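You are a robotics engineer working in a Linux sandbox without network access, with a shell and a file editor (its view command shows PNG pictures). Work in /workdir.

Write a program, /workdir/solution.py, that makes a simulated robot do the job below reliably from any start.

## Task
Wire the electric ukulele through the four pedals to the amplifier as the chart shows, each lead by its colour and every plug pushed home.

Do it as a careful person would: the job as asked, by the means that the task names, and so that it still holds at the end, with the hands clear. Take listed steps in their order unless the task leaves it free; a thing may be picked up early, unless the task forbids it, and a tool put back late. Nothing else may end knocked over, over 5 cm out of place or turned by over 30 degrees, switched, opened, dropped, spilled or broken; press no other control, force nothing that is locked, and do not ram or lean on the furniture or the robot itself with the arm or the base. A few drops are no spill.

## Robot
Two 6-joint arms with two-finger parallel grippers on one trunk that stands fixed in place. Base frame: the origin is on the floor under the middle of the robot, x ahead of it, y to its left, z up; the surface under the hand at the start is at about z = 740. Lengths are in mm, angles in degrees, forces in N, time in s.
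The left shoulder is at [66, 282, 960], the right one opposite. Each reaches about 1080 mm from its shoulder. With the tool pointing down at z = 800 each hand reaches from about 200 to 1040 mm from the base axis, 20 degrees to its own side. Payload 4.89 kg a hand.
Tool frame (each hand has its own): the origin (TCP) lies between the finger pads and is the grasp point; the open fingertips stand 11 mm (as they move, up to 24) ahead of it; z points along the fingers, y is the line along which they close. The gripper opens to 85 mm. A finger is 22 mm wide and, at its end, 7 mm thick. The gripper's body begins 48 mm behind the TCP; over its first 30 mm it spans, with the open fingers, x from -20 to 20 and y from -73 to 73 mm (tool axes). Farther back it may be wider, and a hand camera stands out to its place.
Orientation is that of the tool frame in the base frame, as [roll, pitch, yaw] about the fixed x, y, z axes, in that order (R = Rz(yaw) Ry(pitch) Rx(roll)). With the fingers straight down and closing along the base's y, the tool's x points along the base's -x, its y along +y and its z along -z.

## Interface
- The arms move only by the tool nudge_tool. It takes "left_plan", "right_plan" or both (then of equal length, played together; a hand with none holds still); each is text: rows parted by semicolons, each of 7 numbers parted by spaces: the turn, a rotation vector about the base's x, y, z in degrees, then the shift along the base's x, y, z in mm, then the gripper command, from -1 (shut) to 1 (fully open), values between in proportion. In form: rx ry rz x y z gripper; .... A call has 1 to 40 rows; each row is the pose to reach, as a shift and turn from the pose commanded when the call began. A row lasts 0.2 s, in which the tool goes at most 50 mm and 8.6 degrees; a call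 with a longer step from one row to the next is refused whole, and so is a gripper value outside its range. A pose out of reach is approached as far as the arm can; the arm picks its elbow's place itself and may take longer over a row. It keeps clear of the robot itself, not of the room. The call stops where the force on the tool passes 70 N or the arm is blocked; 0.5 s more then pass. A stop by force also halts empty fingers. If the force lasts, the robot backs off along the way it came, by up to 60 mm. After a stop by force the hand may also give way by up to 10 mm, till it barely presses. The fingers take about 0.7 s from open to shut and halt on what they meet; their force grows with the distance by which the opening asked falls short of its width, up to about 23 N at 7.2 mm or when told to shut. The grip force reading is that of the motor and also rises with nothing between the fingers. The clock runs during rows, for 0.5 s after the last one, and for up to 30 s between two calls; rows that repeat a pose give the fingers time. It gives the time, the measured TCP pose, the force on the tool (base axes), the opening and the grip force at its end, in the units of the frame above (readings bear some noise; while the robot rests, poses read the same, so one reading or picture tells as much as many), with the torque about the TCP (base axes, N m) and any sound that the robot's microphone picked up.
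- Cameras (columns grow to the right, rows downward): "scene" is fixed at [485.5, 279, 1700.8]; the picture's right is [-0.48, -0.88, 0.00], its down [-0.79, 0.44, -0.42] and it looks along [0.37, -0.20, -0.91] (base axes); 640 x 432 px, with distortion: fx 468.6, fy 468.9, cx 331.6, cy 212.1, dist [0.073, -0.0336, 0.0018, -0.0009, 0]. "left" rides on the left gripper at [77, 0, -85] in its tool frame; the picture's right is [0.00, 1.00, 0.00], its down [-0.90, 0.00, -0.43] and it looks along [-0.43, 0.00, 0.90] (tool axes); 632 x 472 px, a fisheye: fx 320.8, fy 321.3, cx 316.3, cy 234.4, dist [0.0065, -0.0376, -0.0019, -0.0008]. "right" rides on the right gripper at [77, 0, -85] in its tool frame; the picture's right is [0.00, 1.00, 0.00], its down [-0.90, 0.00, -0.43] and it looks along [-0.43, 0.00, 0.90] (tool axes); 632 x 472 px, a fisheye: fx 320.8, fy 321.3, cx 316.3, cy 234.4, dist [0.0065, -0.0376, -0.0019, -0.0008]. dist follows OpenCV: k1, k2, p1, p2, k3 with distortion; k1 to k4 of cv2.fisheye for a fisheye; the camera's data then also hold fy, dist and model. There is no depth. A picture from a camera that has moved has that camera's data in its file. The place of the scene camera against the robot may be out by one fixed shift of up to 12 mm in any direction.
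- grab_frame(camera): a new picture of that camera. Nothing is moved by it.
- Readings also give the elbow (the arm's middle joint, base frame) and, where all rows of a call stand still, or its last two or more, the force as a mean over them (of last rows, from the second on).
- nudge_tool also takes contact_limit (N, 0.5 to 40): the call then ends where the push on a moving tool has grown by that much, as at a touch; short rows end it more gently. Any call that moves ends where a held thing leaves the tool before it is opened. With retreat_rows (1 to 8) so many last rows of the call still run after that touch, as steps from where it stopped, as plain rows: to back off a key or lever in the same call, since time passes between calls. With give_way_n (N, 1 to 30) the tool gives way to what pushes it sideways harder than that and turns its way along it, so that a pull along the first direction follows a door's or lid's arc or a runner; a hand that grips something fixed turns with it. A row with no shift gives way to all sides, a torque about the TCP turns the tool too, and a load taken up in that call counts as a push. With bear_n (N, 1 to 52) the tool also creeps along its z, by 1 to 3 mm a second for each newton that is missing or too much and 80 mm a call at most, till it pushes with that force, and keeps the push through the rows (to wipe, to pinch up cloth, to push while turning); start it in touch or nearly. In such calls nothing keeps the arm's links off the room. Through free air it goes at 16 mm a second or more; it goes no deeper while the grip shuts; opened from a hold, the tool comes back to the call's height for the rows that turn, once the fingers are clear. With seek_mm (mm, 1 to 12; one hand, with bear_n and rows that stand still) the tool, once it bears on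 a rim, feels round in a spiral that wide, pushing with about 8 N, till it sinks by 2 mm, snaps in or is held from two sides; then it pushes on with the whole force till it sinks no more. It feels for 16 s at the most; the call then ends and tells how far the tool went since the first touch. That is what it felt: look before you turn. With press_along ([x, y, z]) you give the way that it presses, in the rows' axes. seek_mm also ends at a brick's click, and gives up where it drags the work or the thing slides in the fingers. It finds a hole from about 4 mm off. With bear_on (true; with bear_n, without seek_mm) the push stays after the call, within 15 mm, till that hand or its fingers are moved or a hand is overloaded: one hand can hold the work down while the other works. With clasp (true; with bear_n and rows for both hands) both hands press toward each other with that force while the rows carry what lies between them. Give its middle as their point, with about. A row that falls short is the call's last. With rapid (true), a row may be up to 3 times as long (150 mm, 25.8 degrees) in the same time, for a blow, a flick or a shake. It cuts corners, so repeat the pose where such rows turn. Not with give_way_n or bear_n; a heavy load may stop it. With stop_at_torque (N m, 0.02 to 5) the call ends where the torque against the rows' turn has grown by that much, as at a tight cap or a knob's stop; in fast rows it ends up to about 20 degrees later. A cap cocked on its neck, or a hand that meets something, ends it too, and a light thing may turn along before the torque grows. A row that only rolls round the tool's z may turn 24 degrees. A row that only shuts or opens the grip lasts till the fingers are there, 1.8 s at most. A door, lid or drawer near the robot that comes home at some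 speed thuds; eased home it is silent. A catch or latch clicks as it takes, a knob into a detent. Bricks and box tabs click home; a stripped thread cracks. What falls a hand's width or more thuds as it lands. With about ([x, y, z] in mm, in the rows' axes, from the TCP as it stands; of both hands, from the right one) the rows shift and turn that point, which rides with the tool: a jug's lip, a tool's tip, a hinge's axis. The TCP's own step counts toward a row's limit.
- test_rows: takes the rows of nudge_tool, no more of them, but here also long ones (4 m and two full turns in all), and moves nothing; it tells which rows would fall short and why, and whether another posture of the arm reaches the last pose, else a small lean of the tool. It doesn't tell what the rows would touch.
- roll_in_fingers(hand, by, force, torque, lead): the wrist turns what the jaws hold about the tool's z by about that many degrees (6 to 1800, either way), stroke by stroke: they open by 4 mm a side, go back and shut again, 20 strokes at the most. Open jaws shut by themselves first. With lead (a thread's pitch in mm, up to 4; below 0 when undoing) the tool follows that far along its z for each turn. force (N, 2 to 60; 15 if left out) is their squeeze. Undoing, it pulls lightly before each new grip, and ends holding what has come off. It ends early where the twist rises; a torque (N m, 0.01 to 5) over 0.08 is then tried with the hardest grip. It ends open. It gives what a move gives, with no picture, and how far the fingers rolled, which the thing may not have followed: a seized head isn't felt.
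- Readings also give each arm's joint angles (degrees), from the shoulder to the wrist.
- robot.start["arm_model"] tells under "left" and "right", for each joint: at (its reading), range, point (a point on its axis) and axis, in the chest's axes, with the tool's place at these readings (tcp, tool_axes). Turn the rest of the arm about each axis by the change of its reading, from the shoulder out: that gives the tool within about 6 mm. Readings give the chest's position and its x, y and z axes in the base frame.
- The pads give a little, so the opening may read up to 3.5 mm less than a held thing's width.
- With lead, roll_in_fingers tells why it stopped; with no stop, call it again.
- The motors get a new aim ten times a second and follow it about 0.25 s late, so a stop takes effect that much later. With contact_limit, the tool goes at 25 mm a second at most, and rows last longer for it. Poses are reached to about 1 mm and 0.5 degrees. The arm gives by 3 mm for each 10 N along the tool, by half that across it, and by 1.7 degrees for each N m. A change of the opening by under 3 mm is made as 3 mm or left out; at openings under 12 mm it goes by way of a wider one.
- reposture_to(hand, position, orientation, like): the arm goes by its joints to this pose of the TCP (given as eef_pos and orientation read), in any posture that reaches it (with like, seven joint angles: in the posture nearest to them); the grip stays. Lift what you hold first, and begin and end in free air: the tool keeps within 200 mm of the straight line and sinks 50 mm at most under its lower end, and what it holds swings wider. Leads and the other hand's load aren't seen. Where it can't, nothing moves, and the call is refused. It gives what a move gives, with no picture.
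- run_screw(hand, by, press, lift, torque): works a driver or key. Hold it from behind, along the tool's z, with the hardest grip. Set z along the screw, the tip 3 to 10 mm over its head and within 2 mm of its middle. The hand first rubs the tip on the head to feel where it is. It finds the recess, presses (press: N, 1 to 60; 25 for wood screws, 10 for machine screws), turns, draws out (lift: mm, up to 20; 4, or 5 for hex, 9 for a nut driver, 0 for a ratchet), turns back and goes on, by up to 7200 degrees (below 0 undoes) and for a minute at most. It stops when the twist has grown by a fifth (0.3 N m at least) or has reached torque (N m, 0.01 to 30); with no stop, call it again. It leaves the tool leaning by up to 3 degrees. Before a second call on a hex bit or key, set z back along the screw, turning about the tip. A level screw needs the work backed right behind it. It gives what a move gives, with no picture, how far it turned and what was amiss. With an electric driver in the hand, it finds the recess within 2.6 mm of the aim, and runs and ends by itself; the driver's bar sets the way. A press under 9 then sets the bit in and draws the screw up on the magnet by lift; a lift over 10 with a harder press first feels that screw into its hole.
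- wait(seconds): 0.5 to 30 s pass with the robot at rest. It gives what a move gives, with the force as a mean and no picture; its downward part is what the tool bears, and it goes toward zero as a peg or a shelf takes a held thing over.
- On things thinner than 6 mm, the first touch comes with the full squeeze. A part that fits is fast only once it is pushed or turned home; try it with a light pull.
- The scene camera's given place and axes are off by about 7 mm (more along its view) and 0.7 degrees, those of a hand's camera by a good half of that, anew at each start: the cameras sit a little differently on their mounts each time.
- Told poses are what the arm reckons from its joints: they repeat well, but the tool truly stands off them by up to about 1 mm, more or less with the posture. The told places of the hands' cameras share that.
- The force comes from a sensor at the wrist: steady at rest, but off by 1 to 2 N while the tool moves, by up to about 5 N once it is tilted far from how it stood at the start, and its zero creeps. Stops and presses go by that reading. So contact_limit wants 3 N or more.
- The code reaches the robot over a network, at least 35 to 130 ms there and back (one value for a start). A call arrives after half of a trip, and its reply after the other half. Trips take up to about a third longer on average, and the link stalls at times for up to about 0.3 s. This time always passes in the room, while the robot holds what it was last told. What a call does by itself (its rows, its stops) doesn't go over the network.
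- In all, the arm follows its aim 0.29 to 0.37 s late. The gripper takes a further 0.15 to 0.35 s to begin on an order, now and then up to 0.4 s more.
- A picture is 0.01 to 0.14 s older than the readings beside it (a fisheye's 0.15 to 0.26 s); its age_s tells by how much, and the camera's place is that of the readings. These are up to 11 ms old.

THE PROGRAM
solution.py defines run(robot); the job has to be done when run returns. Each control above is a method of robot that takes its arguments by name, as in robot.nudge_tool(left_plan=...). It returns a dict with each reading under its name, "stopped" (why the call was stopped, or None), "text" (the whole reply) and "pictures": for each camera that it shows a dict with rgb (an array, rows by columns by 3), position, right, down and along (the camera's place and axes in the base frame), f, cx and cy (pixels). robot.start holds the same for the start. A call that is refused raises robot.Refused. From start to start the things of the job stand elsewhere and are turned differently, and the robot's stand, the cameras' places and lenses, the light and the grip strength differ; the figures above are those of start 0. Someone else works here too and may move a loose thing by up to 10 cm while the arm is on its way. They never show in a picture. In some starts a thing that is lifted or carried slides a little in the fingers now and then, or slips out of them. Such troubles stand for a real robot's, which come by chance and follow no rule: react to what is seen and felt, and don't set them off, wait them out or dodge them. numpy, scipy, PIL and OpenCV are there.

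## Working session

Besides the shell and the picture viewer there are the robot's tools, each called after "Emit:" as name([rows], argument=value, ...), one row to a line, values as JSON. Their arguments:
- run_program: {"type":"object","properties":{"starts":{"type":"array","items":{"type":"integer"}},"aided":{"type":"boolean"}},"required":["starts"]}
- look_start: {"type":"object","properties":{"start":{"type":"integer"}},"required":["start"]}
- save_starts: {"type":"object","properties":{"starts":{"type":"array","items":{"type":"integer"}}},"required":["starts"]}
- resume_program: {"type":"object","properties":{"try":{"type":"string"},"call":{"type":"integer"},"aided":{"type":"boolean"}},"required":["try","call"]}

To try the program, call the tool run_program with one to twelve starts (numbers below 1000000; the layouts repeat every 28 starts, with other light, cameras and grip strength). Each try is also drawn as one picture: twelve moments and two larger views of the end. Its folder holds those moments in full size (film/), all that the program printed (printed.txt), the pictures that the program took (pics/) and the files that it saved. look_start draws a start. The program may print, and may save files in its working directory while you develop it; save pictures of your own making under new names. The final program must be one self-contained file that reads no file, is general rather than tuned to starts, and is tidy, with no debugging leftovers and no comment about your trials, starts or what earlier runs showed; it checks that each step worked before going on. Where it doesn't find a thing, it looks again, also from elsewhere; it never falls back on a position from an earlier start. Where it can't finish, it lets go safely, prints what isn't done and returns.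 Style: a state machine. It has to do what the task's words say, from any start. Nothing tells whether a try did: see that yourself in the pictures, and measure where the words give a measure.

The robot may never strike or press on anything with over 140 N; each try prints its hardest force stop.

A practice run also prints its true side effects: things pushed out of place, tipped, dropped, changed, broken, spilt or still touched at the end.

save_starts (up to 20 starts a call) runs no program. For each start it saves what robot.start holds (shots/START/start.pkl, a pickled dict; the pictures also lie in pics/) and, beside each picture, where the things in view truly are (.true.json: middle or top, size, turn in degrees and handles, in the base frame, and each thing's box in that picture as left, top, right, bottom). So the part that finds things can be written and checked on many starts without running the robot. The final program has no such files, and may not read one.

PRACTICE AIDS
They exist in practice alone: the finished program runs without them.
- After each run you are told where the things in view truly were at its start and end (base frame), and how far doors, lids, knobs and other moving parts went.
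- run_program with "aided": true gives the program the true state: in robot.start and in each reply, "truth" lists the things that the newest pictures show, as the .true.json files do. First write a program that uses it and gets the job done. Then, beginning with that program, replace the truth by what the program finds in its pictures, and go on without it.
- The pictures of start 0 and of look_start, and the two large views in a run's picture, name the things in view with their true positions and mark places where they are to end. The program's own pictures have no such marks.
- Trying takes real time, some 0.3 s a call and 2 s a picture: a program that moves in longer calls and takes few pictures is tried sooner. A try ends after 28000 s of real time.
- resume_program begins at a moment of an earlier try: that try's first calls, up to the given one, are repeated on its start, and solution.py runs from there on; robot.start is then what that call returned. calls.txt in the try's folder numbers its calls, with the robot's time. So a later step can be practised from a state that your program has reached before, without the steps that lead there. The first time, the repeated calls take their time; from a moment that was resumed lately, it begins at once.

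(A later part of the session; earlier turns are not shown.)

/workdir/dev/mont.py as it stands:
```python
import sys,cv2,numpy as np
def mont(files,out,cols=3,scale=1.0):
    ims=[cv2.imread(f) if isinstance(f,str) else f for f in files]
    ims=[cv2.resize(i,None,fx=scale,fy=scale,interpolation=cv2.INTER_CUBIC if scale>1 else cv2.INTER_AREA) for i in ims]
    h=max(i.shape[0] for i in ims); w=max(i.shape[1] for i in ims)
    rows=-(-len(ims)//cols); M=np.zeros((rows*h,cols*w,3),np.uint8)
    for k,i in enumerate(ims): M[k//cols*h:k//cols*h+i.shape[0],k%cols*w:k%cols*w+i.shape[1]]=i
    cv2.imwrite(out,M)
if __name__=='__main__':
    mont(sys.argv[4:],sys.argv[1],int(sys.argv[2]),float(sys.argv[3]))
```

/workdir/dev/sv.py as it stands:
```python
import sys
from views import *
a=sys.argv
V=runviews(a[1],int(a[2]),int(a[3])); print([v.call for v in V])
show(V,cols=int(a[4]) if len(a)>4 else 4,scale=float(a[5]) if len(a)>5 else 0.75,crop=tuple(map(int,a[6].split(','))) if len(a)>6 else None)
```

Emit:
run_program(starts=[533,539,545,548,560,563,566,569,572,576,579,586], aided=true)

```text
start 533: the program ran to its end; ended at 1630 s after 525 calls; force stops 0; side effects: none; picture: runs/064_start533/film.png
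truly, at the start (base frame, mm): red lead middle [972.0, 21.0, 743.0]; red plug middle [854.0, 29.0, 747.0], turned -82.0 degrees; red plug middle [862.0, -20.0, 747.0], turned -82.0 degrees; yellow lead middle [982.0, 336.0, 743.0]; yellow plug middle [865.0, 327.0, 747.0], turned -73.0 degrees; yellow plug middle [879.0, 279.0, 747.0], turned -73.0 degrees; green lead middle [919.0, -108.0, 743.0]; green plug middle [806.0, -75.0, 747.0], turned -94.0 degrees; green plug middle [803.0, -125.0, 747.0], turned -94.0 degrees; blue lead middle [933.0, 235.0, 743.0]; blue plug middle [816.0, 229.0, 747.0], turned -75.0 degrees; blue plug middle [829.0, 181.0, 747.0], turned -75.0 degrees; white lead middle [930.0, 125.0, 743.0]; white plug middle [812.0, 135.0, 747.0], turned -83.0 degrees; white plug middle [819.0, 86.0, 747.0], turned -83.0 degrees; practice amplifier middle [735.0, -241.0, 795.0], turned -65.0 degrees
truly, at the end (base frame, mm): red lead middle [688.0, 382.0, 897.0]; red plug middle [705.0, 437.0, 782.0], turned 31.0 degrees; red plug middle [713.0, 333.0, 797.0], turned -126.0 degrees; yellow lead middle [751.0, 189.0, 863.0]; yellow plug middle [713.0, 277.0, 796.0], turned 73.0 degrees; yellow plug middle [713.0, 73.0, 796.0], turned 120.0 degrees; green lead middle [756.0, 104.0, 870.0]; green plug middle [713.0, 17.0, 796.0], turned 151.0 degrees; green plug middle [713.0, 203.0, 796.0], turned -31.0 degrees; blue lead middle [696.0, 30.0, 853.0]; blue plug middle [713.0, 147.0, 796.0], turned 136.0 degrees; blue plug middle [713.0, -57.0, 796.0], turned -160.0 degrees; white lead middle [679.0, -130.0, 898.0]; white plug middle [713.0, -113.0, 796.0], turned -172.0 degrees; white plug middle [750.0, -196.0, 844.0], turned 167.0 degrees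; practice amplifier middle [735.0, -241.0, 795.0], turned -65.0 degrees
[210] take: the left hand cannot get to the hanging white plug
[216] take: the left hand cannot get to the hanging white plug
[435] pick_up: no green plug is seen where a hand can take it
[525] All leads are wired.
[525] END time 1629.5 real 1577

start 539: the program ran to its end; ended at 1503 s after 467 calls; force stops 0; side effects: none; picture: runs/064_start539/film.png
truly, at the start (base frame, mm): red lead middle [957.0, -108.0, 743.0]; red plug middle [842.0, -79.0, 747.0], turned -92.0 degrees; red plug middle [841.0, -129.0, 747.0], turned -92.0 degrees; yellow lead middle [959.0, 285.0, 743.0]; yellow plug middle [847.0, 251.0, 747.0], turned -60.0 degrees; yellow plug middle [871.0, 207.0, 747.0], turned -60.0 degrees; green lead middle [954.0, -242.0, 743.0]; green plug middle [847.0, -194.0, 747.0], turned -102.0 degrees; green plug middle [836.0, -243.0, 747.0], turned -102.0 degrees; blue lead middle [950.0, 137.0, 743.0]; blue plug middle [833.0, 127.0, 747.0], turned -72.0 degrees; blue plug middle [848.0, 79.0, 747.0], turned -72.0 degrees; white lead middle [945.0, -2.0, 743.0]; white plug middle [830.0, 24.0, 747.0], turned -91.0 degrees; white plug middle [830.0, -26.0, 747.0], turned -91.0 degrees; practice amplifier middle [740.0, -359.0, 795.0], turned -70.0 degrees
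truly, at the end (base frame, mm): red lead middle [677.0, 278.0, 846.0]; red plug middle [725.0, 344.0, 782.0], turned 51.0 degrees; red plug middle [713.0, 233.0, 796.0], turned -18.0 degrees; yellow lead middle [763.0, 75.0, 846.0]; yellow plug middle [713.0, 177.0, 796.0], turned -145.0 degrees; yellow plug middle [713.0, -27.0, 796.0], turned -28.0 degrees; green lead middle [689.0, 16.0, 890.0]; green plug middle [713.0, 103.0, 796.0], turned -15.0 degrees; green plug middle [713.0, -83.0, 796.0], turned 124.0 degrees; blue lead middle [674.0, -54.0, 838.0]; blue plug middle [713.0, 47.0, 796.0], turned 17.0 degrees; blue plug middle [713.0, -157.0, 796.0], turned -163.0 degrees; white lead middle [712.0, -245.0, 920.0]; white plug middle [713.0, -213.0, 796.0], turned -56.0 degrees; white plug middle [759.0, -316.0, 844.0], turned 156.0 degrees; practice amplifier middle [740.0, -359.0, 795.0], turned -70.0 degrees
[467] All leads are wired.
[467] END time 1503.0 real 1476

start 545: the program ran to its end; ended at 1811 s after 560 calls; force stops 0; side effects: none; picture: runs/064_start545/film.png
truly, at the start (base frame, mm): red lead middle [932.0, -52.0, 744.0]; red plug middle [816.0, -23.0, 747.0], turned -92.0 degrees; red plug middle [817.0, -72.0, 747.0], turned -90.0 degrees; yellow lead middle [962.0, 319.0, 743.0]; yellow plug middle [846.0, 303.0, 747.0], turned -70.0 degrees; yellow plug middle [863.0, 256.0, 747.0], turned -70.0 degrees; green lead middle [940.0, -113.0, 744.0]; green plug middle [824.0, -120.0, 747.0], turned -77.0 degrees; green plug middle [835.0, -170.0, 747.0], turned -73.0 degrees; blue lead middle [939.0, 195.0, 743.0]; blue plug middle [822.0, 186.0, 747.0], turned -73.0 degrees; blue plug middle [836.0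, 138.0, 747.0], turned -73.0 degrees; white lead middle [934.0, 29.0, 743.0]; white plug middle [827.0, 79.0, 747.0], turned -103.0 degrees; white plug middle [816.0, 30.0, 747.0], turned -103.0 degrees; practice amplifier middle [688.0, -313.0, 795.0], turned -97.0 degrees
truly, at the end (base frame, mm): red lead middle [693.0, 353.0, 820.0]; red plug middle [686.0, 396.0, 783.0], turned 53.0 degrees; red plug middle [713.0, 283.0, 796.0], turned -13.0 degrees; yellow lead middle [754.0, 132.0, 847.0]; yellow plug middle [713.0, 23.0, 796.0], turned -136.0 degrees; yellow plug middle [713.0, 227.0, 796.0], turned 38.0 degrees; green lead middle [671.0, 65.0, 844.0]; green plug middle [713.0, 153.0, 796.0], turned -48.0 degrees; green plug middle [713.0, -33.0, 796.0], turned 85.0 degrees; blue lead middle [674.0, -7.0, 838.0]; blue plug middle [713.0, 97.0, 796.0], turned 24.0 degrees; blue plug middle [713.0, -107.0, 796.0], turned -159.0 degrees; white lead middle [773.0, -216.0, 894.0]; white plug middle [713.0, -163.0, 796.0], turned -16.0 degrees; white plug middle [725.0, -283.0, 844.0], turned 120.0 degrees; practice amplifier middle [688.0, -313.0, 795.0], turned -97.0 degrees
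[394] take: the left hand cannot get to the hanging yellow plug
[400] take: the left hand cannot get to the hanging yellow plug
[406] take: the left hand cannot get to the hanging yellow plug
[560] All leads are wired.
[560] END time 1810.6 real 1714

start 548: the program ran to its end; ended at 1876 s after 583 calls; force stops 0; side effects: none; picture: runs/064_start548/film.png
truly, at the start (base frame, mm): red lead middle [936.0, -161.0, 743.0]; red plug middle [819.0, -169.0, 747.0], turned -74.0 degrees; red plug middle [833.0, -217.0, 747.0], turned -74.0 degrees; yellow lead middle [997.0, 103.0, 743.0]; yellow plug middle [884.0, 136.0, 747.0], turned -97.0 degrees; yellow plug middle [880.0, 87.0, 747.0], turned -92.0 degrees; green lead middle [996.0, -291.0, 743.0]; green plug middle [881.0, -264.0, 747.0], turned -91.0 degrees; green plug middle [880.0, -314.0, 747.0], turned -91.0 degrees; blue lead middle [933.0, 40.0, 743.0]; blue plug middle [816.0, 34.0, 747.0], turned -75.0 degrees; blue plug middle [829.0, -14.0, 747.0], turned -75.0 degrees; white lead middle [943.0, -64.0, 743.0]; white plug middle [825.0, -70.0, 747.0], turned -75.0 degrees; white plug middle [838.0, -118.0, 747.0], turned -75.0 degrees; practice amplifier middle [691.0, -447.0, 795.0], turned -83.0 degrees
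truly, at the end (base frame, mm): red lead middle [744.0, 199.0, 816.0]; red plug middle [713.0, 133.0, 796.0], turned -114.0 degrees; red plug middle [689.0, 247.0, 782.0], turned 43.0 degrees; yellow lead middle [673.0, -26.0, 837.0]; yellow plug middle [713.0, 77.0, 796.0], turned 22.0 degrees; yellow plug middle [713.0, -127.0, 796.0], turned -127.0 degrees; green lead middle [689.0, -89.0, 893.0]; green plug middle [713.0, 3.0, 796.0], turned -25.0 degrees; green plug middle [713.0, -183.0, 796.0], turned -159.0 degrees; blue lead middle [747.0, -154.0, 827.0]; blue plug middle [713.0, -53.0, 796.0], turned -170.0 degrees; blue plug middle [713.0, -257.0, 796.0], turned 58.0 degrees; white lead middle [658.0, -363.0, 880.0]; white plug middle [713.0, -313.0, 796.0], turned -53.0 degrees; white plug middle [720.0, -409.0, 844.0], turned -127.0 degrees; practice amplifier middle [691.0, -447.0, 795.0], turned -83.0 degrees
[51] pick_up: no white plug is seen where a hand can take it
[224] take: the right hand cannot get to the hanging red plug
[230] take: the right hand cannot get to the hanging red plug
[236] take: the right hand cannot get to the hanging red plug
[414] pick_up: no green plug is seen where a hand can take it
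[583] All leads are wired.
[583] END time 1875.7 real 1736

start 560: the program ran to its end; ended at 1868 s after 562 calls; force stops 0; side effects: none; picture: runs/064_start560/film.png
truly, at the start (base frame, mm): red lead middle [943.0, -7.0, 744.0]; red plug middle [836.0, 40.0, 747.0], turned -103.0 degrees; red plug middle [825.0, -8.0, 747.0], turned -99.0 degrees; yellow lead middle [1018.0, 212.0, 744.0]; yellow plug middle [908.0, 214.0, 747.0], turned -91.0 degrees; yellow plug middle [907.0, 164.0, 747.0], turned -91.0 degrees; green lead middle [937.0, -42.0, 744.0]; green plug middle [821.0, -58.0, 747.0], turned -69.0 degrees; green plug middle [837.0, -105.0, 747.0], turned -71.0 degrees; blue lead middle [920.0, 232.0, 743.0]; blue plug middle [800.0, 229.0, 747.0], turned -60.0 degrees; blue plug middle [825.0, 186.0, 747.0], turned -60.0 degrees; white lead middle [922.0, 97.0, 743.0]; white plug middle [811.0, 136.0, 747.0], turned -97.0 degrees; white plug middle [805.0, 86.0, 747.0], turned -97.0 degrees; practice amplifier middle [729.0, -255.0, 795.0], turned -81.0 degrees
truly, at the end (base frame, mm): red lead middle [666.0, 392.0, 833.0]; red plug middle [714.0, 443.0, 782.0], turned 14.0 degrees; red plug middle [713.0, 333.0, 796.0], turned 67.0 degrees; yellow lead middle [680.0, 172.0, 836.0]; yellow plug middle [713.0, 73.0, 796.0], turned 10.0 degrees; yellow plug middle [713.0, 277.0, 796.0], turned -59.0 degrees; green lead middle [762.0, 104.0, 864.0]; green plug middle [713.0, 203.0, 796.0], turned 164.0 degrees; green plug middle [713.0, 17.0, 796.0], turned -79.0 degrees; blue lead middle [754.0, 56.0, 852.0]; blue plug middle [713.0, -57.0, 796.0], turned -102.0 degrees; blue plug middle [713.0, 147.0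, 796.0], turned -1.0 degrees; white lead middle [755.0, -130.0, 904.0]; white plug middle [713.0, -113.0, 796.0], turned 132.0 degrees; white plug middle [757.0, -216.0, 844.0], turned 77.0 degrees; practice amplifier middle [729.0, -255.0, 795.0], turned -81.0 degrees
[93] insert: the red plug does not find its socket
[240] take: the left hand has missed the white plug
[247] take: the left hand cannot get to the hanging white plug
[253] take: the left hand cannot get to the hanging white plug
[562] All leads are wired.
[562] END time 1867.9 real 1768

start 563: the program ran to its end; ended at 2422 s after 767 calls; force stops 0; side effects: none; picture: runs/064_start563/film.png
truly, at the start (base frame, mm): red lead middle [974.0, 7.0, 743.0]; red plug middle [866.0, 40.0, 747.0], turned -98.0 degrees; red plug middle [858.0, -10.0, 747.0], turned -98.0 degrees; yellow lead middle [945.0, 391.0, 743.0]; yellow plug middle [831.0, 360.0, 747.0], turned -63.0 degrees; yellow plug middle [854.0, 316.0, 747.0], turned -63.0 degrees; green lead middle [977.0, -111.0, 743.0]; green plug middle [869.0, -62.0, 747.0], turned -102.0 degrees; green plug middle [859.0, -111.0, 747.0], turned -102.0 degrees; blue lead middle [937.0, 230.0, 743.0]; blue plug middle [820.0, 240.0, 747.0], turned -82.0 degrees; blue plug middle [827.0, 190.0, 747.0], turned -82.0 degrees; white lead middle [937.0, 117.0, 743.0]; white plug middle [823.0, 145.0, 747.0], turned -92.0 degrees; white plug middle [821.0, 95.0, 747.0], turned -92.0 degrees; practice amplifier middle [691.0, -247.0, 795.0], turned -86.0 degrees
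truly, at the end (base frame, mm): red lead middle [690.0, 384.0, 892.0]; red plug middle [709.0, 438.0, 782.0], turned 25.0 degrees; red plug middle [713.0, 333.0, 796.0], turned -125.0 degrees; yellow lead middle [750.0, 172.0, 846.0]; yellow plug middle [713.0, 277.0, 796.0], turned 99.0 degrees; yellow plug middle [713.0, 73.0, 796.0], turned -110.0 degrees; green lead middle [670.0, 116.0, 842.0]; green plug middle [713.0, 203.0, 796.0], turned -55.0 degrees; green plug middle [713.0, 17.0, 796.0], turned 112.0 degrees; blue lead middle [674.0, 46.0, 836.0]; blue plug middle [713.0, -57.0, 796.0], turned 22.0 degrees; blue plug middle [713.0, 147.0, 796.0], turned -138.0 degrees; white lead middle [681.0, -132.0, 841.0]; white plug middle [713.0, -113.0, 796.0], turned 140.0 degrees; white plug middle [721.0, -211.0, 844.0], turned 142.0 degrees; practice amplifier middle [691.0, -247.0, 795.0], turned -86.0 degrees
[337] pick_up: no yellow plug is seen where a hand can take it
[407] insert: the yellow plug does not find its socket
[446] take: the left hand cannot get to the hanging yellow plug
[452] take: the left hand cannot get to the hanging yellow plug
[458] take: the left hand cannot get to the hanging yellow plug
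[586] insert: the yellow plug does not find its socket
[622] take: the left hand cannot get to the hanging yellow plug
[628] take: the left hand cannot get to the hanging yellow plug
[636] take: the left hand cannot get to the hanging yellow plug
[767] All leads are wired.
[767] END time 2421.7 real 2279

start 566: the program ran to its end; ended at 1933 s after 627 calls; force stops 0; side effects: none; picture: runs/064_start566/film.png
truly, at the start (base frame, mm): red lead middle [949.0, -163.0, 745.0]; red plug middle [832.0, -174.0, 747.0], turned -75.0 degrees; red plug middle [845.0, -220.0, 747.0], turned -69.0 degrees; yellow lead middle [927.0, 127.0, 743.0]; yellow plug middle [810.0, 136.0, 747.0], turned -82.0 degrees; yellow plug middle [816.0, 87.0, 747.0], turned -82.0 degrees; green lead middle [913.0, -298.0, 743.0]; green plug middle [799.0, -268.0, 747.0], turned -93.0 degrees; green plug middle [796.0, -318.0, 747.0], turned -93.0 degrees; blue lead middle [920.0, 2.0, 743.0]; blue plug middle [809.0, 43.0, 747.0], turned -98.0 degrees; blue plug middle [803.0, -7.0, 747.0], turned -98.0 degrees; white lead middle [909.0, -158.0, 743.0]; white plug middle [826.0, -75.0, 747.0], turned -118.0 degrees; white plug middle [798.0, -117.0, 747.0], turned -124.0 degrees; electric ukulele middle [885.0, 312.0, 763.0], turned -174.0 degrees
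truly, at the end (base frame, mm): red lead middle [741.0, 175.0, 872.0]; red plug middle [713.0, 133.0, 796.0], turned 162.0 degrees; red plug middle [676.0, 236.0, 782.0], turned -55.0 degrees; yellow lead middle [746.0, -15.0, 871.0]; yellow plug middle [713.0, -127.0, 796.0], turned -129.0 degrees; yellow plug middle [713.0, 77.0, 796.0], turned 58.0 degrees; green lead middle [748.0, -77.0, 870.0]; green plug middle [713.0, 3.0, 796.0], turned 179.0 degrees; green plug middle [713.0, -183.0, 799.0], turned 86.0 degrees; blue lead middle [720.0, -151.0, 834.0]; blue plug middle [713.0, -53.0, 796.0], turned 14.0 degrees; blue plug middle [713.0, -257.0, 796.0], turned 96.0 degrees; white lead middle [702.0, -352.0, 917.0]; white plug middle [762.0, -397.0, 844.0], turned 26.0 degrees; white plug middle [713.0, -313.0, 796.0], turned -117.0 degrees; practice amplifier middle [743.0, -440.0, 795.0], turned -70.0 degrees
[422] pick_up: no green plug is seen where a hand can take it
[491] insert: something keeps the green plug from going home
[503] insert: something keeps the green plug from going home
[514] insert: something keeps the green plug from going home
[627] All leads are wired.
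[627] END time 1933.0 real 1851

start 569: the program ran to its end; ended at 1782 s after 562 calls; force stops 0; side effects: none; picture: runs/064_start569/film.png
truly, at the start (base frame, mm): red lead middle [962.0, -131.0, 744.0]; red plug middle [859.0, -73.0, 747.0], turned -107.0 degrees; red plug middle [844.0, -120.0, 747.0], turned -105.0 degrees; yellow lead middle [970.0, 194.0, 743.0]; yellow plug middle [864.0, 243.0, 747.0], turned -102.0 degrees; yellow plug middle [853.0, 194.0, 747.0], turned -102.0 degrees; green lead middle [946.0, -165.0, 744.0]; green plug middle [827.0, -180.0, 747.0], turned -71.0 degrees; green plug middle [847.0, -227.0, 747.0], turned -72.0 degrees; blue lead middle [972.0, 103.0, 743.0]; blue plug middle [862.0, 144.0, 747.0], turned -101.0 degrees; blue plug middle [854.0, 94.0, 747.0], turned -98.0 degrees; white lead middle [944.0, 29.0, 743.0]; white plug middle [825.0, 39.0, 747.0], turned -83.0 degrees; white plug middle [834.0, -10.0, 747.0], turned -82.0 degrees; practice amplifier middle [732.0, -354.0, 795.0], turned -75.0 degrees
truly, at the end (base frame, mm): red lead middle [691.0, 301.0, 876.0]; red plug middle [742.0, 333.0, 782.0], turned 29.0 degrees; red plug middle [713.0, 233.0, 796.0], turned -108.0 degrees; yellow lead middle [751.0, 85.0, 856.0]; yellow plug middle [713.0, -27.0, 796.0], turned -121.0 degrees; yellow plug middle [713.0, 177.0, 796.0], turned 27.0 degrees; green lead middle [676.0, 16.0, 830.0]; green plug middle [713.0, 103.0, 796.0], turned 11.0 degrees; green plug middle [713.0, -83.0, 796.0], turned 138.0 degrees; blue lead middle [757.0, -58.0, 856.0]; blue plug middle [713.0, 47.0, 796.0], turned 135.0 degrees; blue plug middle [713.0, -157.0, 796.0], turned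 -51.0 degrees; white lead middle [779.0, -282.0, 865.0]; white plug middle [755.0, -313.0, 844.0], turned 140.0 degrees; white plug middle [713.0, -213.0, 796.0], turned -79.0 degrees; practice amplifier middle [732.0, -354.0, 795.0], turned -75.0 degrees
[137] take: the right hand has missed the red plug
[152] take: the right hand has missed the red plug
[166] take: the right hand has missed the red plug
[179] pick_up: no white plug is seen where a hand can take it
[562] All leads are wired.
[562] END time 1782.1 real 1671

start 572: the program ran to its end; ended at 1597 s after 524 calls; force stops 0; side effects: none; picture: runs/064_start572/film.png
truly, at the start (base frame, mm): red lead middle [974.0, -86.0, 743.0]; red plug middle [875.0, -50.0, 747.0], turned -96.0 degrees; red plug middle [870.0, -100.0, 747.0], turned -96.0 degrees; yellow lead middle [947.0, 191.0, 743.0]; yellow plug middle [858.0, 266.0, 747.0], turned -119.0 degrees; yellow plug middle [832.0, 222.0, 747.0], turned -112.0 degrees; green lead middle [955.0, -200.0, 744.0]; green plug middle [853.0, -178.0, 747.0], turned -102.0 degrees; green plug middle [842.0, -227.0, 747.0], turned -102.0 degrees; blue lead middle [921.0, 110.0, 743.0]; blue plug middle [805.0, 126.0, 747.0], turned -81.0 degrees; blue plug middle [807.0, 76.0, 747.0], turned -86.0 degrees; white lead middle [927.0, 10.0, 743.0]; white plug middle [812.0, 35.0, 747.0], turned -90.0 degrees; white plug middle [812.0, -15.0, 747.0], turned -90.0 degrees; practice amplifier middle [681.0, -368.0, 795.0], turned -90.0 degrees
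truly, at the end (base frame, mm): red lead middle [657.0, 278.0, 869.0]; red plug middle [713.0, 233.0, 796.0], turned -1.0 degrees; red plug middle [689.0, 348.0, 782.0], turned -98.0 degrees; yellow lead middle [749.0, 84.0, 862.0]; yellow plug middle [713.0, -27.0, 796.0], turned -133.0 degrees; yellow plug middle [713.0, 177.0, 796.0], turned 71.0 degrees; green lead middle [761.0, 10.0, 846.0]; green plug middle [713.0, -83.0, 796.0], turned 107.0 degrees; green plug middle [713.0, 103.0, 796.0], turned 119.0 degrees; blue lead middle [671.0, -50.0, 851.0]; blue plug middle [713.0, 47.0, 796.0], turned -74.0 degrees; blue plug middle [713.0, -157.0, 796.0], turned -126.0 degrees; white lead middle [766.0, -257.0, 893.0]; white plug middle [713.0, -213.0, 796.0], turned 18.0 degrees; white plug middle [714.0, -334.0, 844.0], turned 138.0 degrees; practice amplifier middle [681.0, -368.0, 795.0], turned -90.0 degrees
[524] All leads are wired.
[524] END time 1596.6 real 1547

start 576: the program ran to its end; ended at 1528 s after 473 calls; force stops 0; side effects: none; picture: runs/064_start576/film.png
truly, at the start (base frame, mm): red lead middle [936.0, -161.0, 743.0]; red plug middle [819.0, -169.0, 747.0], turned -74.0 degrees; red plug middle [832.0, -217.0, 747.0], turned -74.0 degrees; yellow lead middle [997.0, 103.0, 743.0]; yellow plug middle [884.0, 136.0, 747.0], turned -97.0 degrees; yellow plug middle [880.0, 86.0, 747.0], turned -92.0 degrees; green lead middle [995.0, -291.0, 743.0]; green plug middle [881.0, -264.0, 747.0], turned -91.0 degrees; green plug middle [880.0, -314.0, 747.0], turned -91.0 degrees; blue lead middle [933.0, 40.0, 743.0]; blue plug middle [816.0, 34.0, 747.0], turned -75.0 degrees; blue plug middle [829.0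, -14.0, 747.0], turned -75.0 degrees; white lead middle [943.0, -65.0, 743.0]; white plug middle [825.0, -70.0, 747.0], turned -75.0 degrees; white plug middle [838.0, -119.0, 747.0], turned -75.0 degrees; practice amplifier middle [691.0, -447.0, 795.0], turned -83.0 degrees
truly, at the end (base frame, mm): red lead middle [756.0, 179.0, 848.0]; red plug middle [689.0, 247.0, 782.0], turned 140.0 degrees; red plug middle [713.0, 133.0, 796.0], turned -14.0 degrees; yellow lead middle [665.0, -32.0, 866.0]; yellow plug middle [713.0, 77.0, 796.0], turned -73.0 degrees; yellow plug middle [713.0, -127.0, 796.0], turned -97.0 degrees; green lead middle [689.0, -83.0, 889.0]; green plug middle [713.0, 3.0, 796.0], turned -15.0 degrees; green plug middle [713.0, -183.0, 796.0], turned 117.0 degrees; blue lead middle [673.0, -156.0, 844.0]; blue plug middle [713.0, -53.0, 796.0], turned 19.0 degrees; blue plug middle [713.0, -257.0, 796.0], turned -167.0 degrees; white lead middle [671.0, -344.0, 905.0]; white plug middle [720.0, -410.0, 844.0], turned -34.0 degrees; white plug middle [713.0, -313.0, 796.0], turned 122.0 degrees; practice amplifier middle [691.0, -447.0, 795.0], turned -83.0 degrees
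[473] All leads are wired.
[473] END time 1528.2 real 1497

start 579: the program ran to its end; ended at 1869 s after 564 calls; force stops 0; side effects: none; picture: runs/064_start579/film.png
truly, at the start (base frame, mm): red lead middle [955.0, -160.0, 743.0]; red plug middle [837.0, -162.0, 747.0], turned -77.0 degrees; red plug middle [849.0, -211.0, 747.0], turned -77.0 degrees; yellow lead middle [916.0, 113.0, 743.0]; yellow plug middle [801.0, 135.0, 747.0], turned -88.0 degrees; yellow plug middle [803.0, 85.0, 747.0], turned -88.0 degrees; green lead middle [946.0, -242.0, 743.0]; green plug middle [830.0, -263.0, 747.0], turned -68.0 degrees; green plug middle [849.0, -309.0, 747.0], turned -68.0 degrees; blue lead middle [915.0, 0.0, 743.0]; blue plug middle [800.0, 23.0, 747.0], turned -89.0 degrees; blue plug middle [801.0, -27.0, 747.0], turned -89.0 degrees; white lead middle [963.0, -66.0, 743.0]; white plug middle [845.0, -67.0, 747.0], turned -77.0 degrees; white plug middle [856.0, -116.0, 747.0], turned -77.0 degrees; practice amplifier middle [710.0, -469.0, 795.0], turned -85.0 degrees
truly, at the end (base frame, mm): red lead middle [693.0, 197.0, 892.0]; red plug middle [691.0, 231.0, 782.0], turned -55.0 degrees; red plug middle [713.0, 133.0, 796.0], turned 159.0 degrees; yellow lead middle [674.0, -25.0, 840.0]; yellow plug middle [713.0, -127.0, 796.0], turned -59.0 degrees; yellow plug middle [713.0, 77.0, 796.0], turned 176.0 degrees; green lead middle [733.0, -92.0, 828.0]; green plug middle [713.0, 3.0, 796.0], turned -170.0 degrees; green plug middle [713.0, -183.0, 796.0], turned 129.0 degrees; blue lead middle [669.0, -162.0, 842.0]; blue plug middle [713.0, -53.0, 796.0], turned 56.0 degrees; blue plug middle [713.0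, -257.0, 796.0], turned -98.0 degrees; white lead middle [697.0, -354.0, 892.0]; white plug middle [713.0, -313.0, 796.0], turned 107.0 degrees; white plug middle [740.0, -432.0, 844.0], turned 142.0 degrees; practice amplifier middle [710.0, -469.0, 795.0], turned -85.0 degrees
[113] insert: the right hand has missed the white plug
[564] All leads are wired.
[564] END time 1868.7 real 1770

start 586: the program ran to its end; ended at 1711 s after 559 calls; force stops 0; side effects: none; picture: runs/064_start586/film.png
truly, at the start (base frame, mm): red lead middle [948.0, -92.0, 743.0]; red plug middle [835.0, -59.0, 747.0], turned -94.0 degrees; red plug middle [831.0, -109.0, 747.0], turned -94.0 degrees; yellow lead middle [922.0, 189.0, 743.0]; yellow plug middle [812.0, 230.0, 747.0], turned -98.0 degrees; yellow plug middle [805.0, 181.0, 747.0], turned -98.0 degrees; green lead middle [968.0, -189.0, 743.0]; green plug middle [859.0, -163.0, 747.0], turned -90.0 degrees; green plug middle [859.0, -213.0, 747.0], turned -90.0 degrees; blue lead middle [963.0, 105.0, 743.0]; blue plug middle [849.0, 123.0, 747.0], turned -89.0 degrees; blue plug middle [849.0, 73.0, 747.0], turned -89.0 degrees; white lead middle [912.0, -13.0, 743.0]; white plug middle [802.0, 29.0, 747.0], turned -99.0 degrees; white plug middle [794.0, -21.0, 747.0], turned -99.0 degrees; practice amplifier middle [663.0, -370.0, 795.0], turned -84.0 degrees
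truly, at the end (base frame, mm): red lead middle [676.0, 293.0, 891.0]; red plug middle [699.0, 349.0, 782.0], turned -106.0 degrees; red plug middle [713.0, 233.0, 796.0], turned 165.0 degrees; yellow lead middle [748.0, 83.0, 871.0]; yellow plug middle [713.0, -27.0, 796.0], turned -148.0 degrees; yellow plug middle [713.0, 177.0, 796.0], turned 71.0 degrees; green lead middle [690.0, 17.0, 895.0]; green plug middle [713.0, 103.0, 796.0], turned 3.0 degrees; green plug middle [713.0, -83.0, 796.0], turned 102.0 degrees; blue lead middle [667.0, -56.0, 849.0]; blue plug middle [713.0, 47.0, 796.0], turned 20.0 degrees; blue plug middle [713.0, -157.0, 796.0], turned -126.0 degrees; white lead middle [731.0, -272.0, 851.0]; white plug middle [713.0, -213.0, 796.0], turned 142.0 degrees; white plug middle [692.0, -333.0, 844.0], turned 57.0 degrees; practice amplifier middle [663.0, -370.0, 795.0], turned -84.0 degrees
[51] pick_up: no red plug is seen where a hand can take it
[217] take: the left hand cannot get to the hanging white plug
[223] take: the left hand cannot get to the hanging white plug
[231] take: the left hand cannot get to the hanging white plug
[559] All leads are wired.
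[559] END time 1710.5 real 1689
```

```bash
cd /workdir && sed -n '/^\[4[2-9][0-9]\] t=/,$p' runs/064_start566/log.txt | grep -v "stopped in row" | cut -c1-170; echo; grep -h FIRMED -B2 runs/064_start533/log.txt | grep -v "stopped in\|^--" | cut -c1-120; grep -h "stand_out" runs/064_start533/log.txt runs/064_start545/log.txt
```

```text
[422] t=1348 real=1287 find green
   lying err [1.4] true [[799.0, -267.0, 747.0], [796.0, -318.0, 747.0]]
pinch right 18.0 [ 805.9 -317.2  747.2] 4.0 [42.  -2.  18.5]
pinch right 18.0 [ 805.9 -317.2  747.2] 4.0 [42.  -2.  18.5]
[425] t=1352 real=1293 pick_up green
   lying err [1.1, 0.6] true [[799.0, -267.0, 747.0], [796.0, -318.0, 747.0]]
pinch right 21.1 [ 805.8 -318.   747.2] 14.0 [ 4.9 -0.3 20.3]
closed right 14.4 [ 0.6  0.5 20.6] [0.965 0.005 0.26 ]
[436] t=1418 real=1349 take green
   true hanging ([844.0, 9.0, 965.0], 2) err [ 0.3 -1.3 -2. ]
azimuth 140 24
moved [ 0.  -0.2  0.5] [843.9   7.6 973.5] [ 0.037  0.01  -0.999]
closed left 14.4 [ 4.1 -0.1 16.6] [ 0.646 -0.004  0.763]
[448] t=1437 real=1370 dangle green
[452] t=1462 real=1396 take green
   true hanging ([819.0, -2.0, 964.0], 4) err [ 0.1 -0.1 -1.5]
azimuth -140 21
moved [ 0.1 -0.   0.1] [819.3  -1.3 972.5] [-0.01  -0.074 -0.997]
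closed right 14.4 [ 4.1  0.2 16.3] [0.647 0.009 0.762]
[463] t=1477 real=1411 insert green
INJECT slide left [-2.4 -0.  -4.2] 1
INJECT slide right [ 1.2 -0.   1. ] 4
hold [ 2.6 -0.4  4. ] [ 2.3 -0.1  4.3] 0.56 0.36
marks [(array([ 0.4, -0.1,  0. ]), np.float64(0.94))]
PUSHED green left 190 0 depth 30.5 snap [0.1 3.1 2. ] [[0.3, 0.1, -18.2]]
FIRMED 30.9 [ 0.2  4.  10.4]
[475] t=1534 real=1472 insert green
hold [-1.4 -0.1 -1.9] [-3.7 -0.2  0.3] 0.56 0.54
marks [(array([ 0.8, -0.1,  0. ]), np.float64(0.98))]
PUSHED green right -190 0 depth 14.2 None [ 5.7 -0.7  2. ] [[-2.7, -0.2, -11.2]]
closed right 14.4 [ 4.   0.3 16.1] [ 0.647 -0.001  0.763]
PRESSED 14.2 30.9 False [ 4.8 -0.1  3.2]
closed right 14.4 [ 4.2  0.6 16.3] [0.641 0.001 0.767]
PRESSED 30.0 30.6 False [3.4 0.6 1.8]
!! [491] insert: something keeps the green plug from going home
[491] t=1572 real=1525 insert green
hold [-1.9 -0.4 -3.3] [-1.4 -0.2 -3.7] 0.56 0.43
marks [(array([ 0. , -0.2, -0. ]), np.float64(0.99))]
PUSHED green right -190 0 depth 26.5 None [ 4.7 -0.4  1.5] [[-0.7, -0.2, -14.9]]
closed right 14.4 [ 3.8 -0.4 16.7] [0.641 0.001 0.767]
PRESSED 26.5 27.8 False [3.8 0.  3.6]
!! [503] insert: something keeps the green plug from going home
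[503] t=1597 real=1556 insert green
hold [ 0.5 -0.4  0.5] [ 1.3 -0.4 -0.3] 0.6 0.59
marks [(array([-0.2,  0.4,  0. ]), np.float64(0.98))]
PUSHED green right -190 0 depth 27.3 None [ 5.1 -1.5  1.8] [[-1.0, 0.4, -15.3]]
closed right 14.4 [ 3.9  0.3 16. ] [0.643 0.001 0.766]
PRESSED 27.3 28.3 False [ 4.5 -0.5  3.5]
!! [514] insert: something keeps the green plug from going home
[514] t=1621 real=1586 put_off green
[517] t=1643 real=1610 unplug green
   [518] thud None
closed left 14.4 [ 3.7  0.4 16.4] [0.645 0.004 0.764]
   [523] pop None
PULLED None 14.4 [ 0.4  2.6 -0.1]
[523] t=1664 real=1624 take green
   true hanging ([840.0, 13.0, 963.0], 9) err [ 0.1 -0.6 -1.6]
azimuth -140 40
moved [-0.1 -0.3  0.4] [838.6  11.4 971.7] [ 0.145  0.057 -0.988]
closed right 14.4 [ 3.7 -0.2 16.3] [0.645 0.007 0.764]
[538] t=1711 real=1671 dangle green
[542] t=1736 real=1698 take green
   true hanging ([825.0, 12.0, 966.0], 23) err [-0.5 -0.2 -1.3]
azimuth 140 88
moved [ 0.  -0.4 -0.2] [822.2   8.4 973.8] [ 0.234  0.306 -0.923]
closed left 14.4 [ 4.  -0.1 16.1] [ 0.644 -0.004  0.765]
[553] t=1753 real=1714 insert green
hold [-1.  -0.5  2.2] [ 0.8 -0.5  0.6] 0.55 0.54
marks [(array([0.4, 0. , 0. ]), np.float64(0.95))]
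PUSHED green left 190 0 depth 30.0 snap [0.  3.1 2.3] [[-0.7, -0.2, -18.4]]
FIRMED 30.2 [ 0.3  3.9 10.9]
[565] t=1809 real=1769 insert green
hold [-0.8 -0.3  1.5] [-0.3 -0.3  1. ] 0.58 0.58
marks [(array([-0.5, -0.1,  0. ]), np.float64(0.98))]
PUSHED green right -190 0 depth 27.3 None [ 3.5 -1.3  2.9] [[-0.5, 0.2, -15.6]]
closed right 14.4 [ 3.8  0.3 16.7] [0.643 0.    0.766]
PRESSED 27.3 27.8 True [3.3 1.  4. ]
[579] t=1844 real=1798 inspect green
stand_out red -3.0 0.77 False
stand_out red -1.5 1.02 False
stand_out yellow -1.0 0.99 False
stand_out yellow -1.5 0.74 False
stand_out green -1.5 0.94 False
stand_out green 2.0 0.9 False
stand_out blue -1.0 0.95 False
stand_out blue -1.5 0.92 False
stand_out white -1.0 1.02 False
stand_out white -1.5 1.05 False
[598] t=1871 real=1816 reseat green
closed right 14.4 [ 4.  -0.6 16.7] [0.641 0.001 0.767]
PRESSED 28.0 28.4 False [ 5.8 -1.5  3.4]
[608] t=1904 real=1832 inspect green
stand_out red -2.5 0.76 False
stand_out red -1.5 1.03 False
stand_out yellow -1.0 1.0 False
stand_out yellow -1.5 0.75 False
stand_out green -1.5 0.94 False
stand_out green 2.0 0.92 False
stand_out blue -1.0 0.95 False
stand_out blue -1.5 0.93 False
stand_out white -0.5 1.02 False
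stand_out white -1.5 1.05 False
[626] t=1929 real=1850 finish green
!! [627] All leads are wired.
!! [627] END time 1933.0 real 1851

PUSHED red left 150 0 depth 28.9 snap [-0.6 -2.1  5. ] [[-0.6, 0.3, -19.3]]
FIRMED 28.8 [-3.6 -1.9  5.8]
marks [(array([-0. , -0.1,  0. ]), np.float64(0.92))]
PUSHED white left 150 0 depth 31.8 snap [ 1.2 -1.9  4.2] [[-1.0, 0.8, -18.6]]
FIRMED 31.9 [ 0.1 -1.  11.7]
PUSHED blue left 150 0 depth 30.5 snap [ 1.8 -0.6  3.2] [[-0.6, 0.7, -18.3]]
FIRMED 30.5 [-0.6 -0.1  5.3]
marks [(array([-0.2, -0.3,  0. ]), np.float64(0.94))]
PUSHED blue right -190 0 depth 30.4 snap [-1.2 -2.1  1.8] [[-0.3, 0.1, -18.4]]
FIRMED 30.5 [-1.5 -3.1 10.2]
PUSHED yellow left 190 0 depth 30.2 snap [ 1.  -1.1  2.6] [[-0.8, 0.2, -28.2]]
FIRMED 30.3 [ 1.3 -1.8  4.1]
marks [(array([ 0.2, -0.3,  0. ]), np.float64(0.98))]
PUSHED yellow right -160 0 depth 30.6 snap [-0.5 -0.4  1.8] [[-2.7, -1.1, -27.2]]
FIRMED 30.6 [-1.2 -1.1  9.3]
marks [(array([ 0.5, -0.2, -0. ]), np.float64(0.93))]
PUSHED green left 180 0 depth 30.0 snap [ 1.5 -1.9  3.3] [[-3.3, -0.2, -28.3]]
FIRMED 30.1 [-1.7 -0.3 10.9]
stand_out red -1.5 0.79 False
stand_out red -1.0 1.04 False
stand_out yellow -1.5 1.0 False
stand_out yellow -0.5 0.85 False
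stand_out green -0.5 0.95 False
stand_out green -0.5 0.86 False
stand_out blue 0.0 0.97 False
stand_out blue -0.5 0.8 False
stand_out white 0.0 0.95 False
stand_out white -0.5 1.04 False
stand_out red -1.5 0.76 False
stand_out red -1.5 1.07 False
stand_out yellow -1.0 1.03 False
stand_out yellow -0.5 0.8 False
stand_out green -0.5 0.98 False
stand_out green -0.5 0.96 False
stand_out blue -0.5 0.94 False
stand_out blue -1.0 0.94 False
stand_out white -0.5 1.0 False
stand_out white -1.5 1.09 False
```

```bash
cd /workdir && for s in 533 545 548 560 563 586; do echo == $s; grep -B3 "cannot get to" runs/064_start$s/log.txt | cut -c1-150 | head -8; done
```

```text
== 533
[200] t=598 real=569 dangle white
[204] t=623 real=597 take white
   true hanging ([826.0, 18.0, 974.0], 29) err [ 0.5 -0.2 -0.8]
!! [210] take: the left hand cannot get to the hanging white plug
[210] t=631 real=607 take white
   true hanging ([826.0, 18.0, 974.0], 29) err [ 0.6 -0.4 -0.8]
!! [216] take: the left hand cannot get to the hanging white plug
== 545
[384] t=1244 real=1176 dangle yellow
[388] t=1269 real=1204 take yellow
   true hanging ([821.0, -9.0, 977.0], 30) err [ 0.9 -2.  -1.3]
!! [394] take: the left hand cannot get to the hanging yellow plug
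[394] t=1278 real=1214 take yellow
   true hanging ([821.0, -9.0, 977.0], 30) err [ 0.  -0.5 -0.6]
!! [400] take: the left hand cannot get to the hanging yellow plug
[400] t=1288 real=1223 take yellow
== 548
[212] t=655 real=608 dangle red
[216] t=680 real=636 take red
   true hanging ([818.0, -4.0, 968.0], 27) err [-0.8  0.5 -1.1]
!! [224] take: the right hand cannot get to the hanging red plug
[224] t=692 real=649 take red
   true hanging ([818.0, -4.0, 968.0], 27) err [-0.8  0.2 -0.8]
!! [230] take: the right hand cannot get to the hanging red plug
[230] t=702 real=659 take red
== 560
!! [240] take: the left hand has missed the white plug
[240] t=787 real=795 take white
   true hanging ([827.0, 17.0, 974.0], 28) err [-0.7  0.9 -1.2]
!! [247] take: the left hand cannot get to the hanging white plug
[247] t=797 real=807 take white
   true hanging ([827.0, 17.0, 974.0], 28) err [-0.6  0.8 -1.5]
!! [253] take: the left hand cannot get to the hanging white plug
== 563
[432] t=1429 real=1388 dangle yellow
[436] t=1453 real=1415 take yellow
   true hanging ([824.0, -2.0, 973.0], 28) err [-0.3  0.4 -2.6]
!! [446] take: the left hand cannot get to the hanging yellow plug
[446] t=1469 real=1433 take yellow
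   true hanging ([826.0, -5.0, 973.0], 28) err [-1.8  1.4 -2.5]
!! [452] take: the left hand cannot get to the hanging yellow plug
[452] t=1478 real=1442 take yellow
== 586
[207] t=641 real=643 dangle white
[211] t=665 real=669 take white
   true hanging ([821.0, 15.0, 973.0], 30) err [-0.7  0.9 -1.2]
!! [217] take: the left hand cannot get to the hanging white plug
[217] t=674 real=679 take white
   true hanging ([821.0, 15.0, 973.0], 30) err [-0.5  0.6 -1.8]
!! [223] take: the left hand cannot get to the hanging white plug
[223] t=683 real=690 take white
```

```bash
cd /workdir && dev/py sv.py 064_start566 475 600 4 0.72; cp /tmp/a.png /tmp/b.png; grep -n "def loadjob" -A12 dev/views.py; grep -n "def show" -A8 dev/views.py
```

```text
[477, 479, 493, 495, 505, 507, 529, 531, 533, 535, 537, 544, 546, 548, 550, 552, 556, 558, 567, 569, 582, 584, 586, 588, 592, 594, 596, 598]
70:def loadjob(run,call):
71-    import os
72-    fs=[f for f in sorted(glob.glob(f'/workdir/runs/{run}/s/*.pkl')) if int(os.path.basename(f)[:4])<=call]
73-    return _U(open(fs[-1],'rb')).load()[0]
74-def lying_truth(T,c):
75-    out=[]
76-    for t in T:
77-        if t['name']==c+' plug' and t['centre'][2]<756:
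78-            a=heading(t['yaw']-90); a=a if a[0]<0 else -a; out.append(Plug(np.array(t['centre'])-10*a,a))
79-    return out
80-def draw(v,plugs,im=None,k=1):
81-    im=bgr(v.rgb*1.15) if im is None else im
82-    for p in plugs:
61:def show(V,out='/tmp/a.png',cols=3,scale=1.0,crop=None):
62-    ims=[]
63-    for v in V:
64-        im=bgr(v.rgb*1.15)
65-        if crop: im=np.ascontiguousarray(im[crop[1]:crop[3],crop[0]:crop[2]])
66-        cv2.putText(im,f'{v.call} {v.hand[0]} {v.state}',(4,16),0,0.55,(0,255,255),1); ims.append(im)
67-    mont(ims,out,cols,scale)
68-class _U(pickle.Unpickler):
69-    def persistent_load(s,i): return None if i=='robot' else globals()[i]
```

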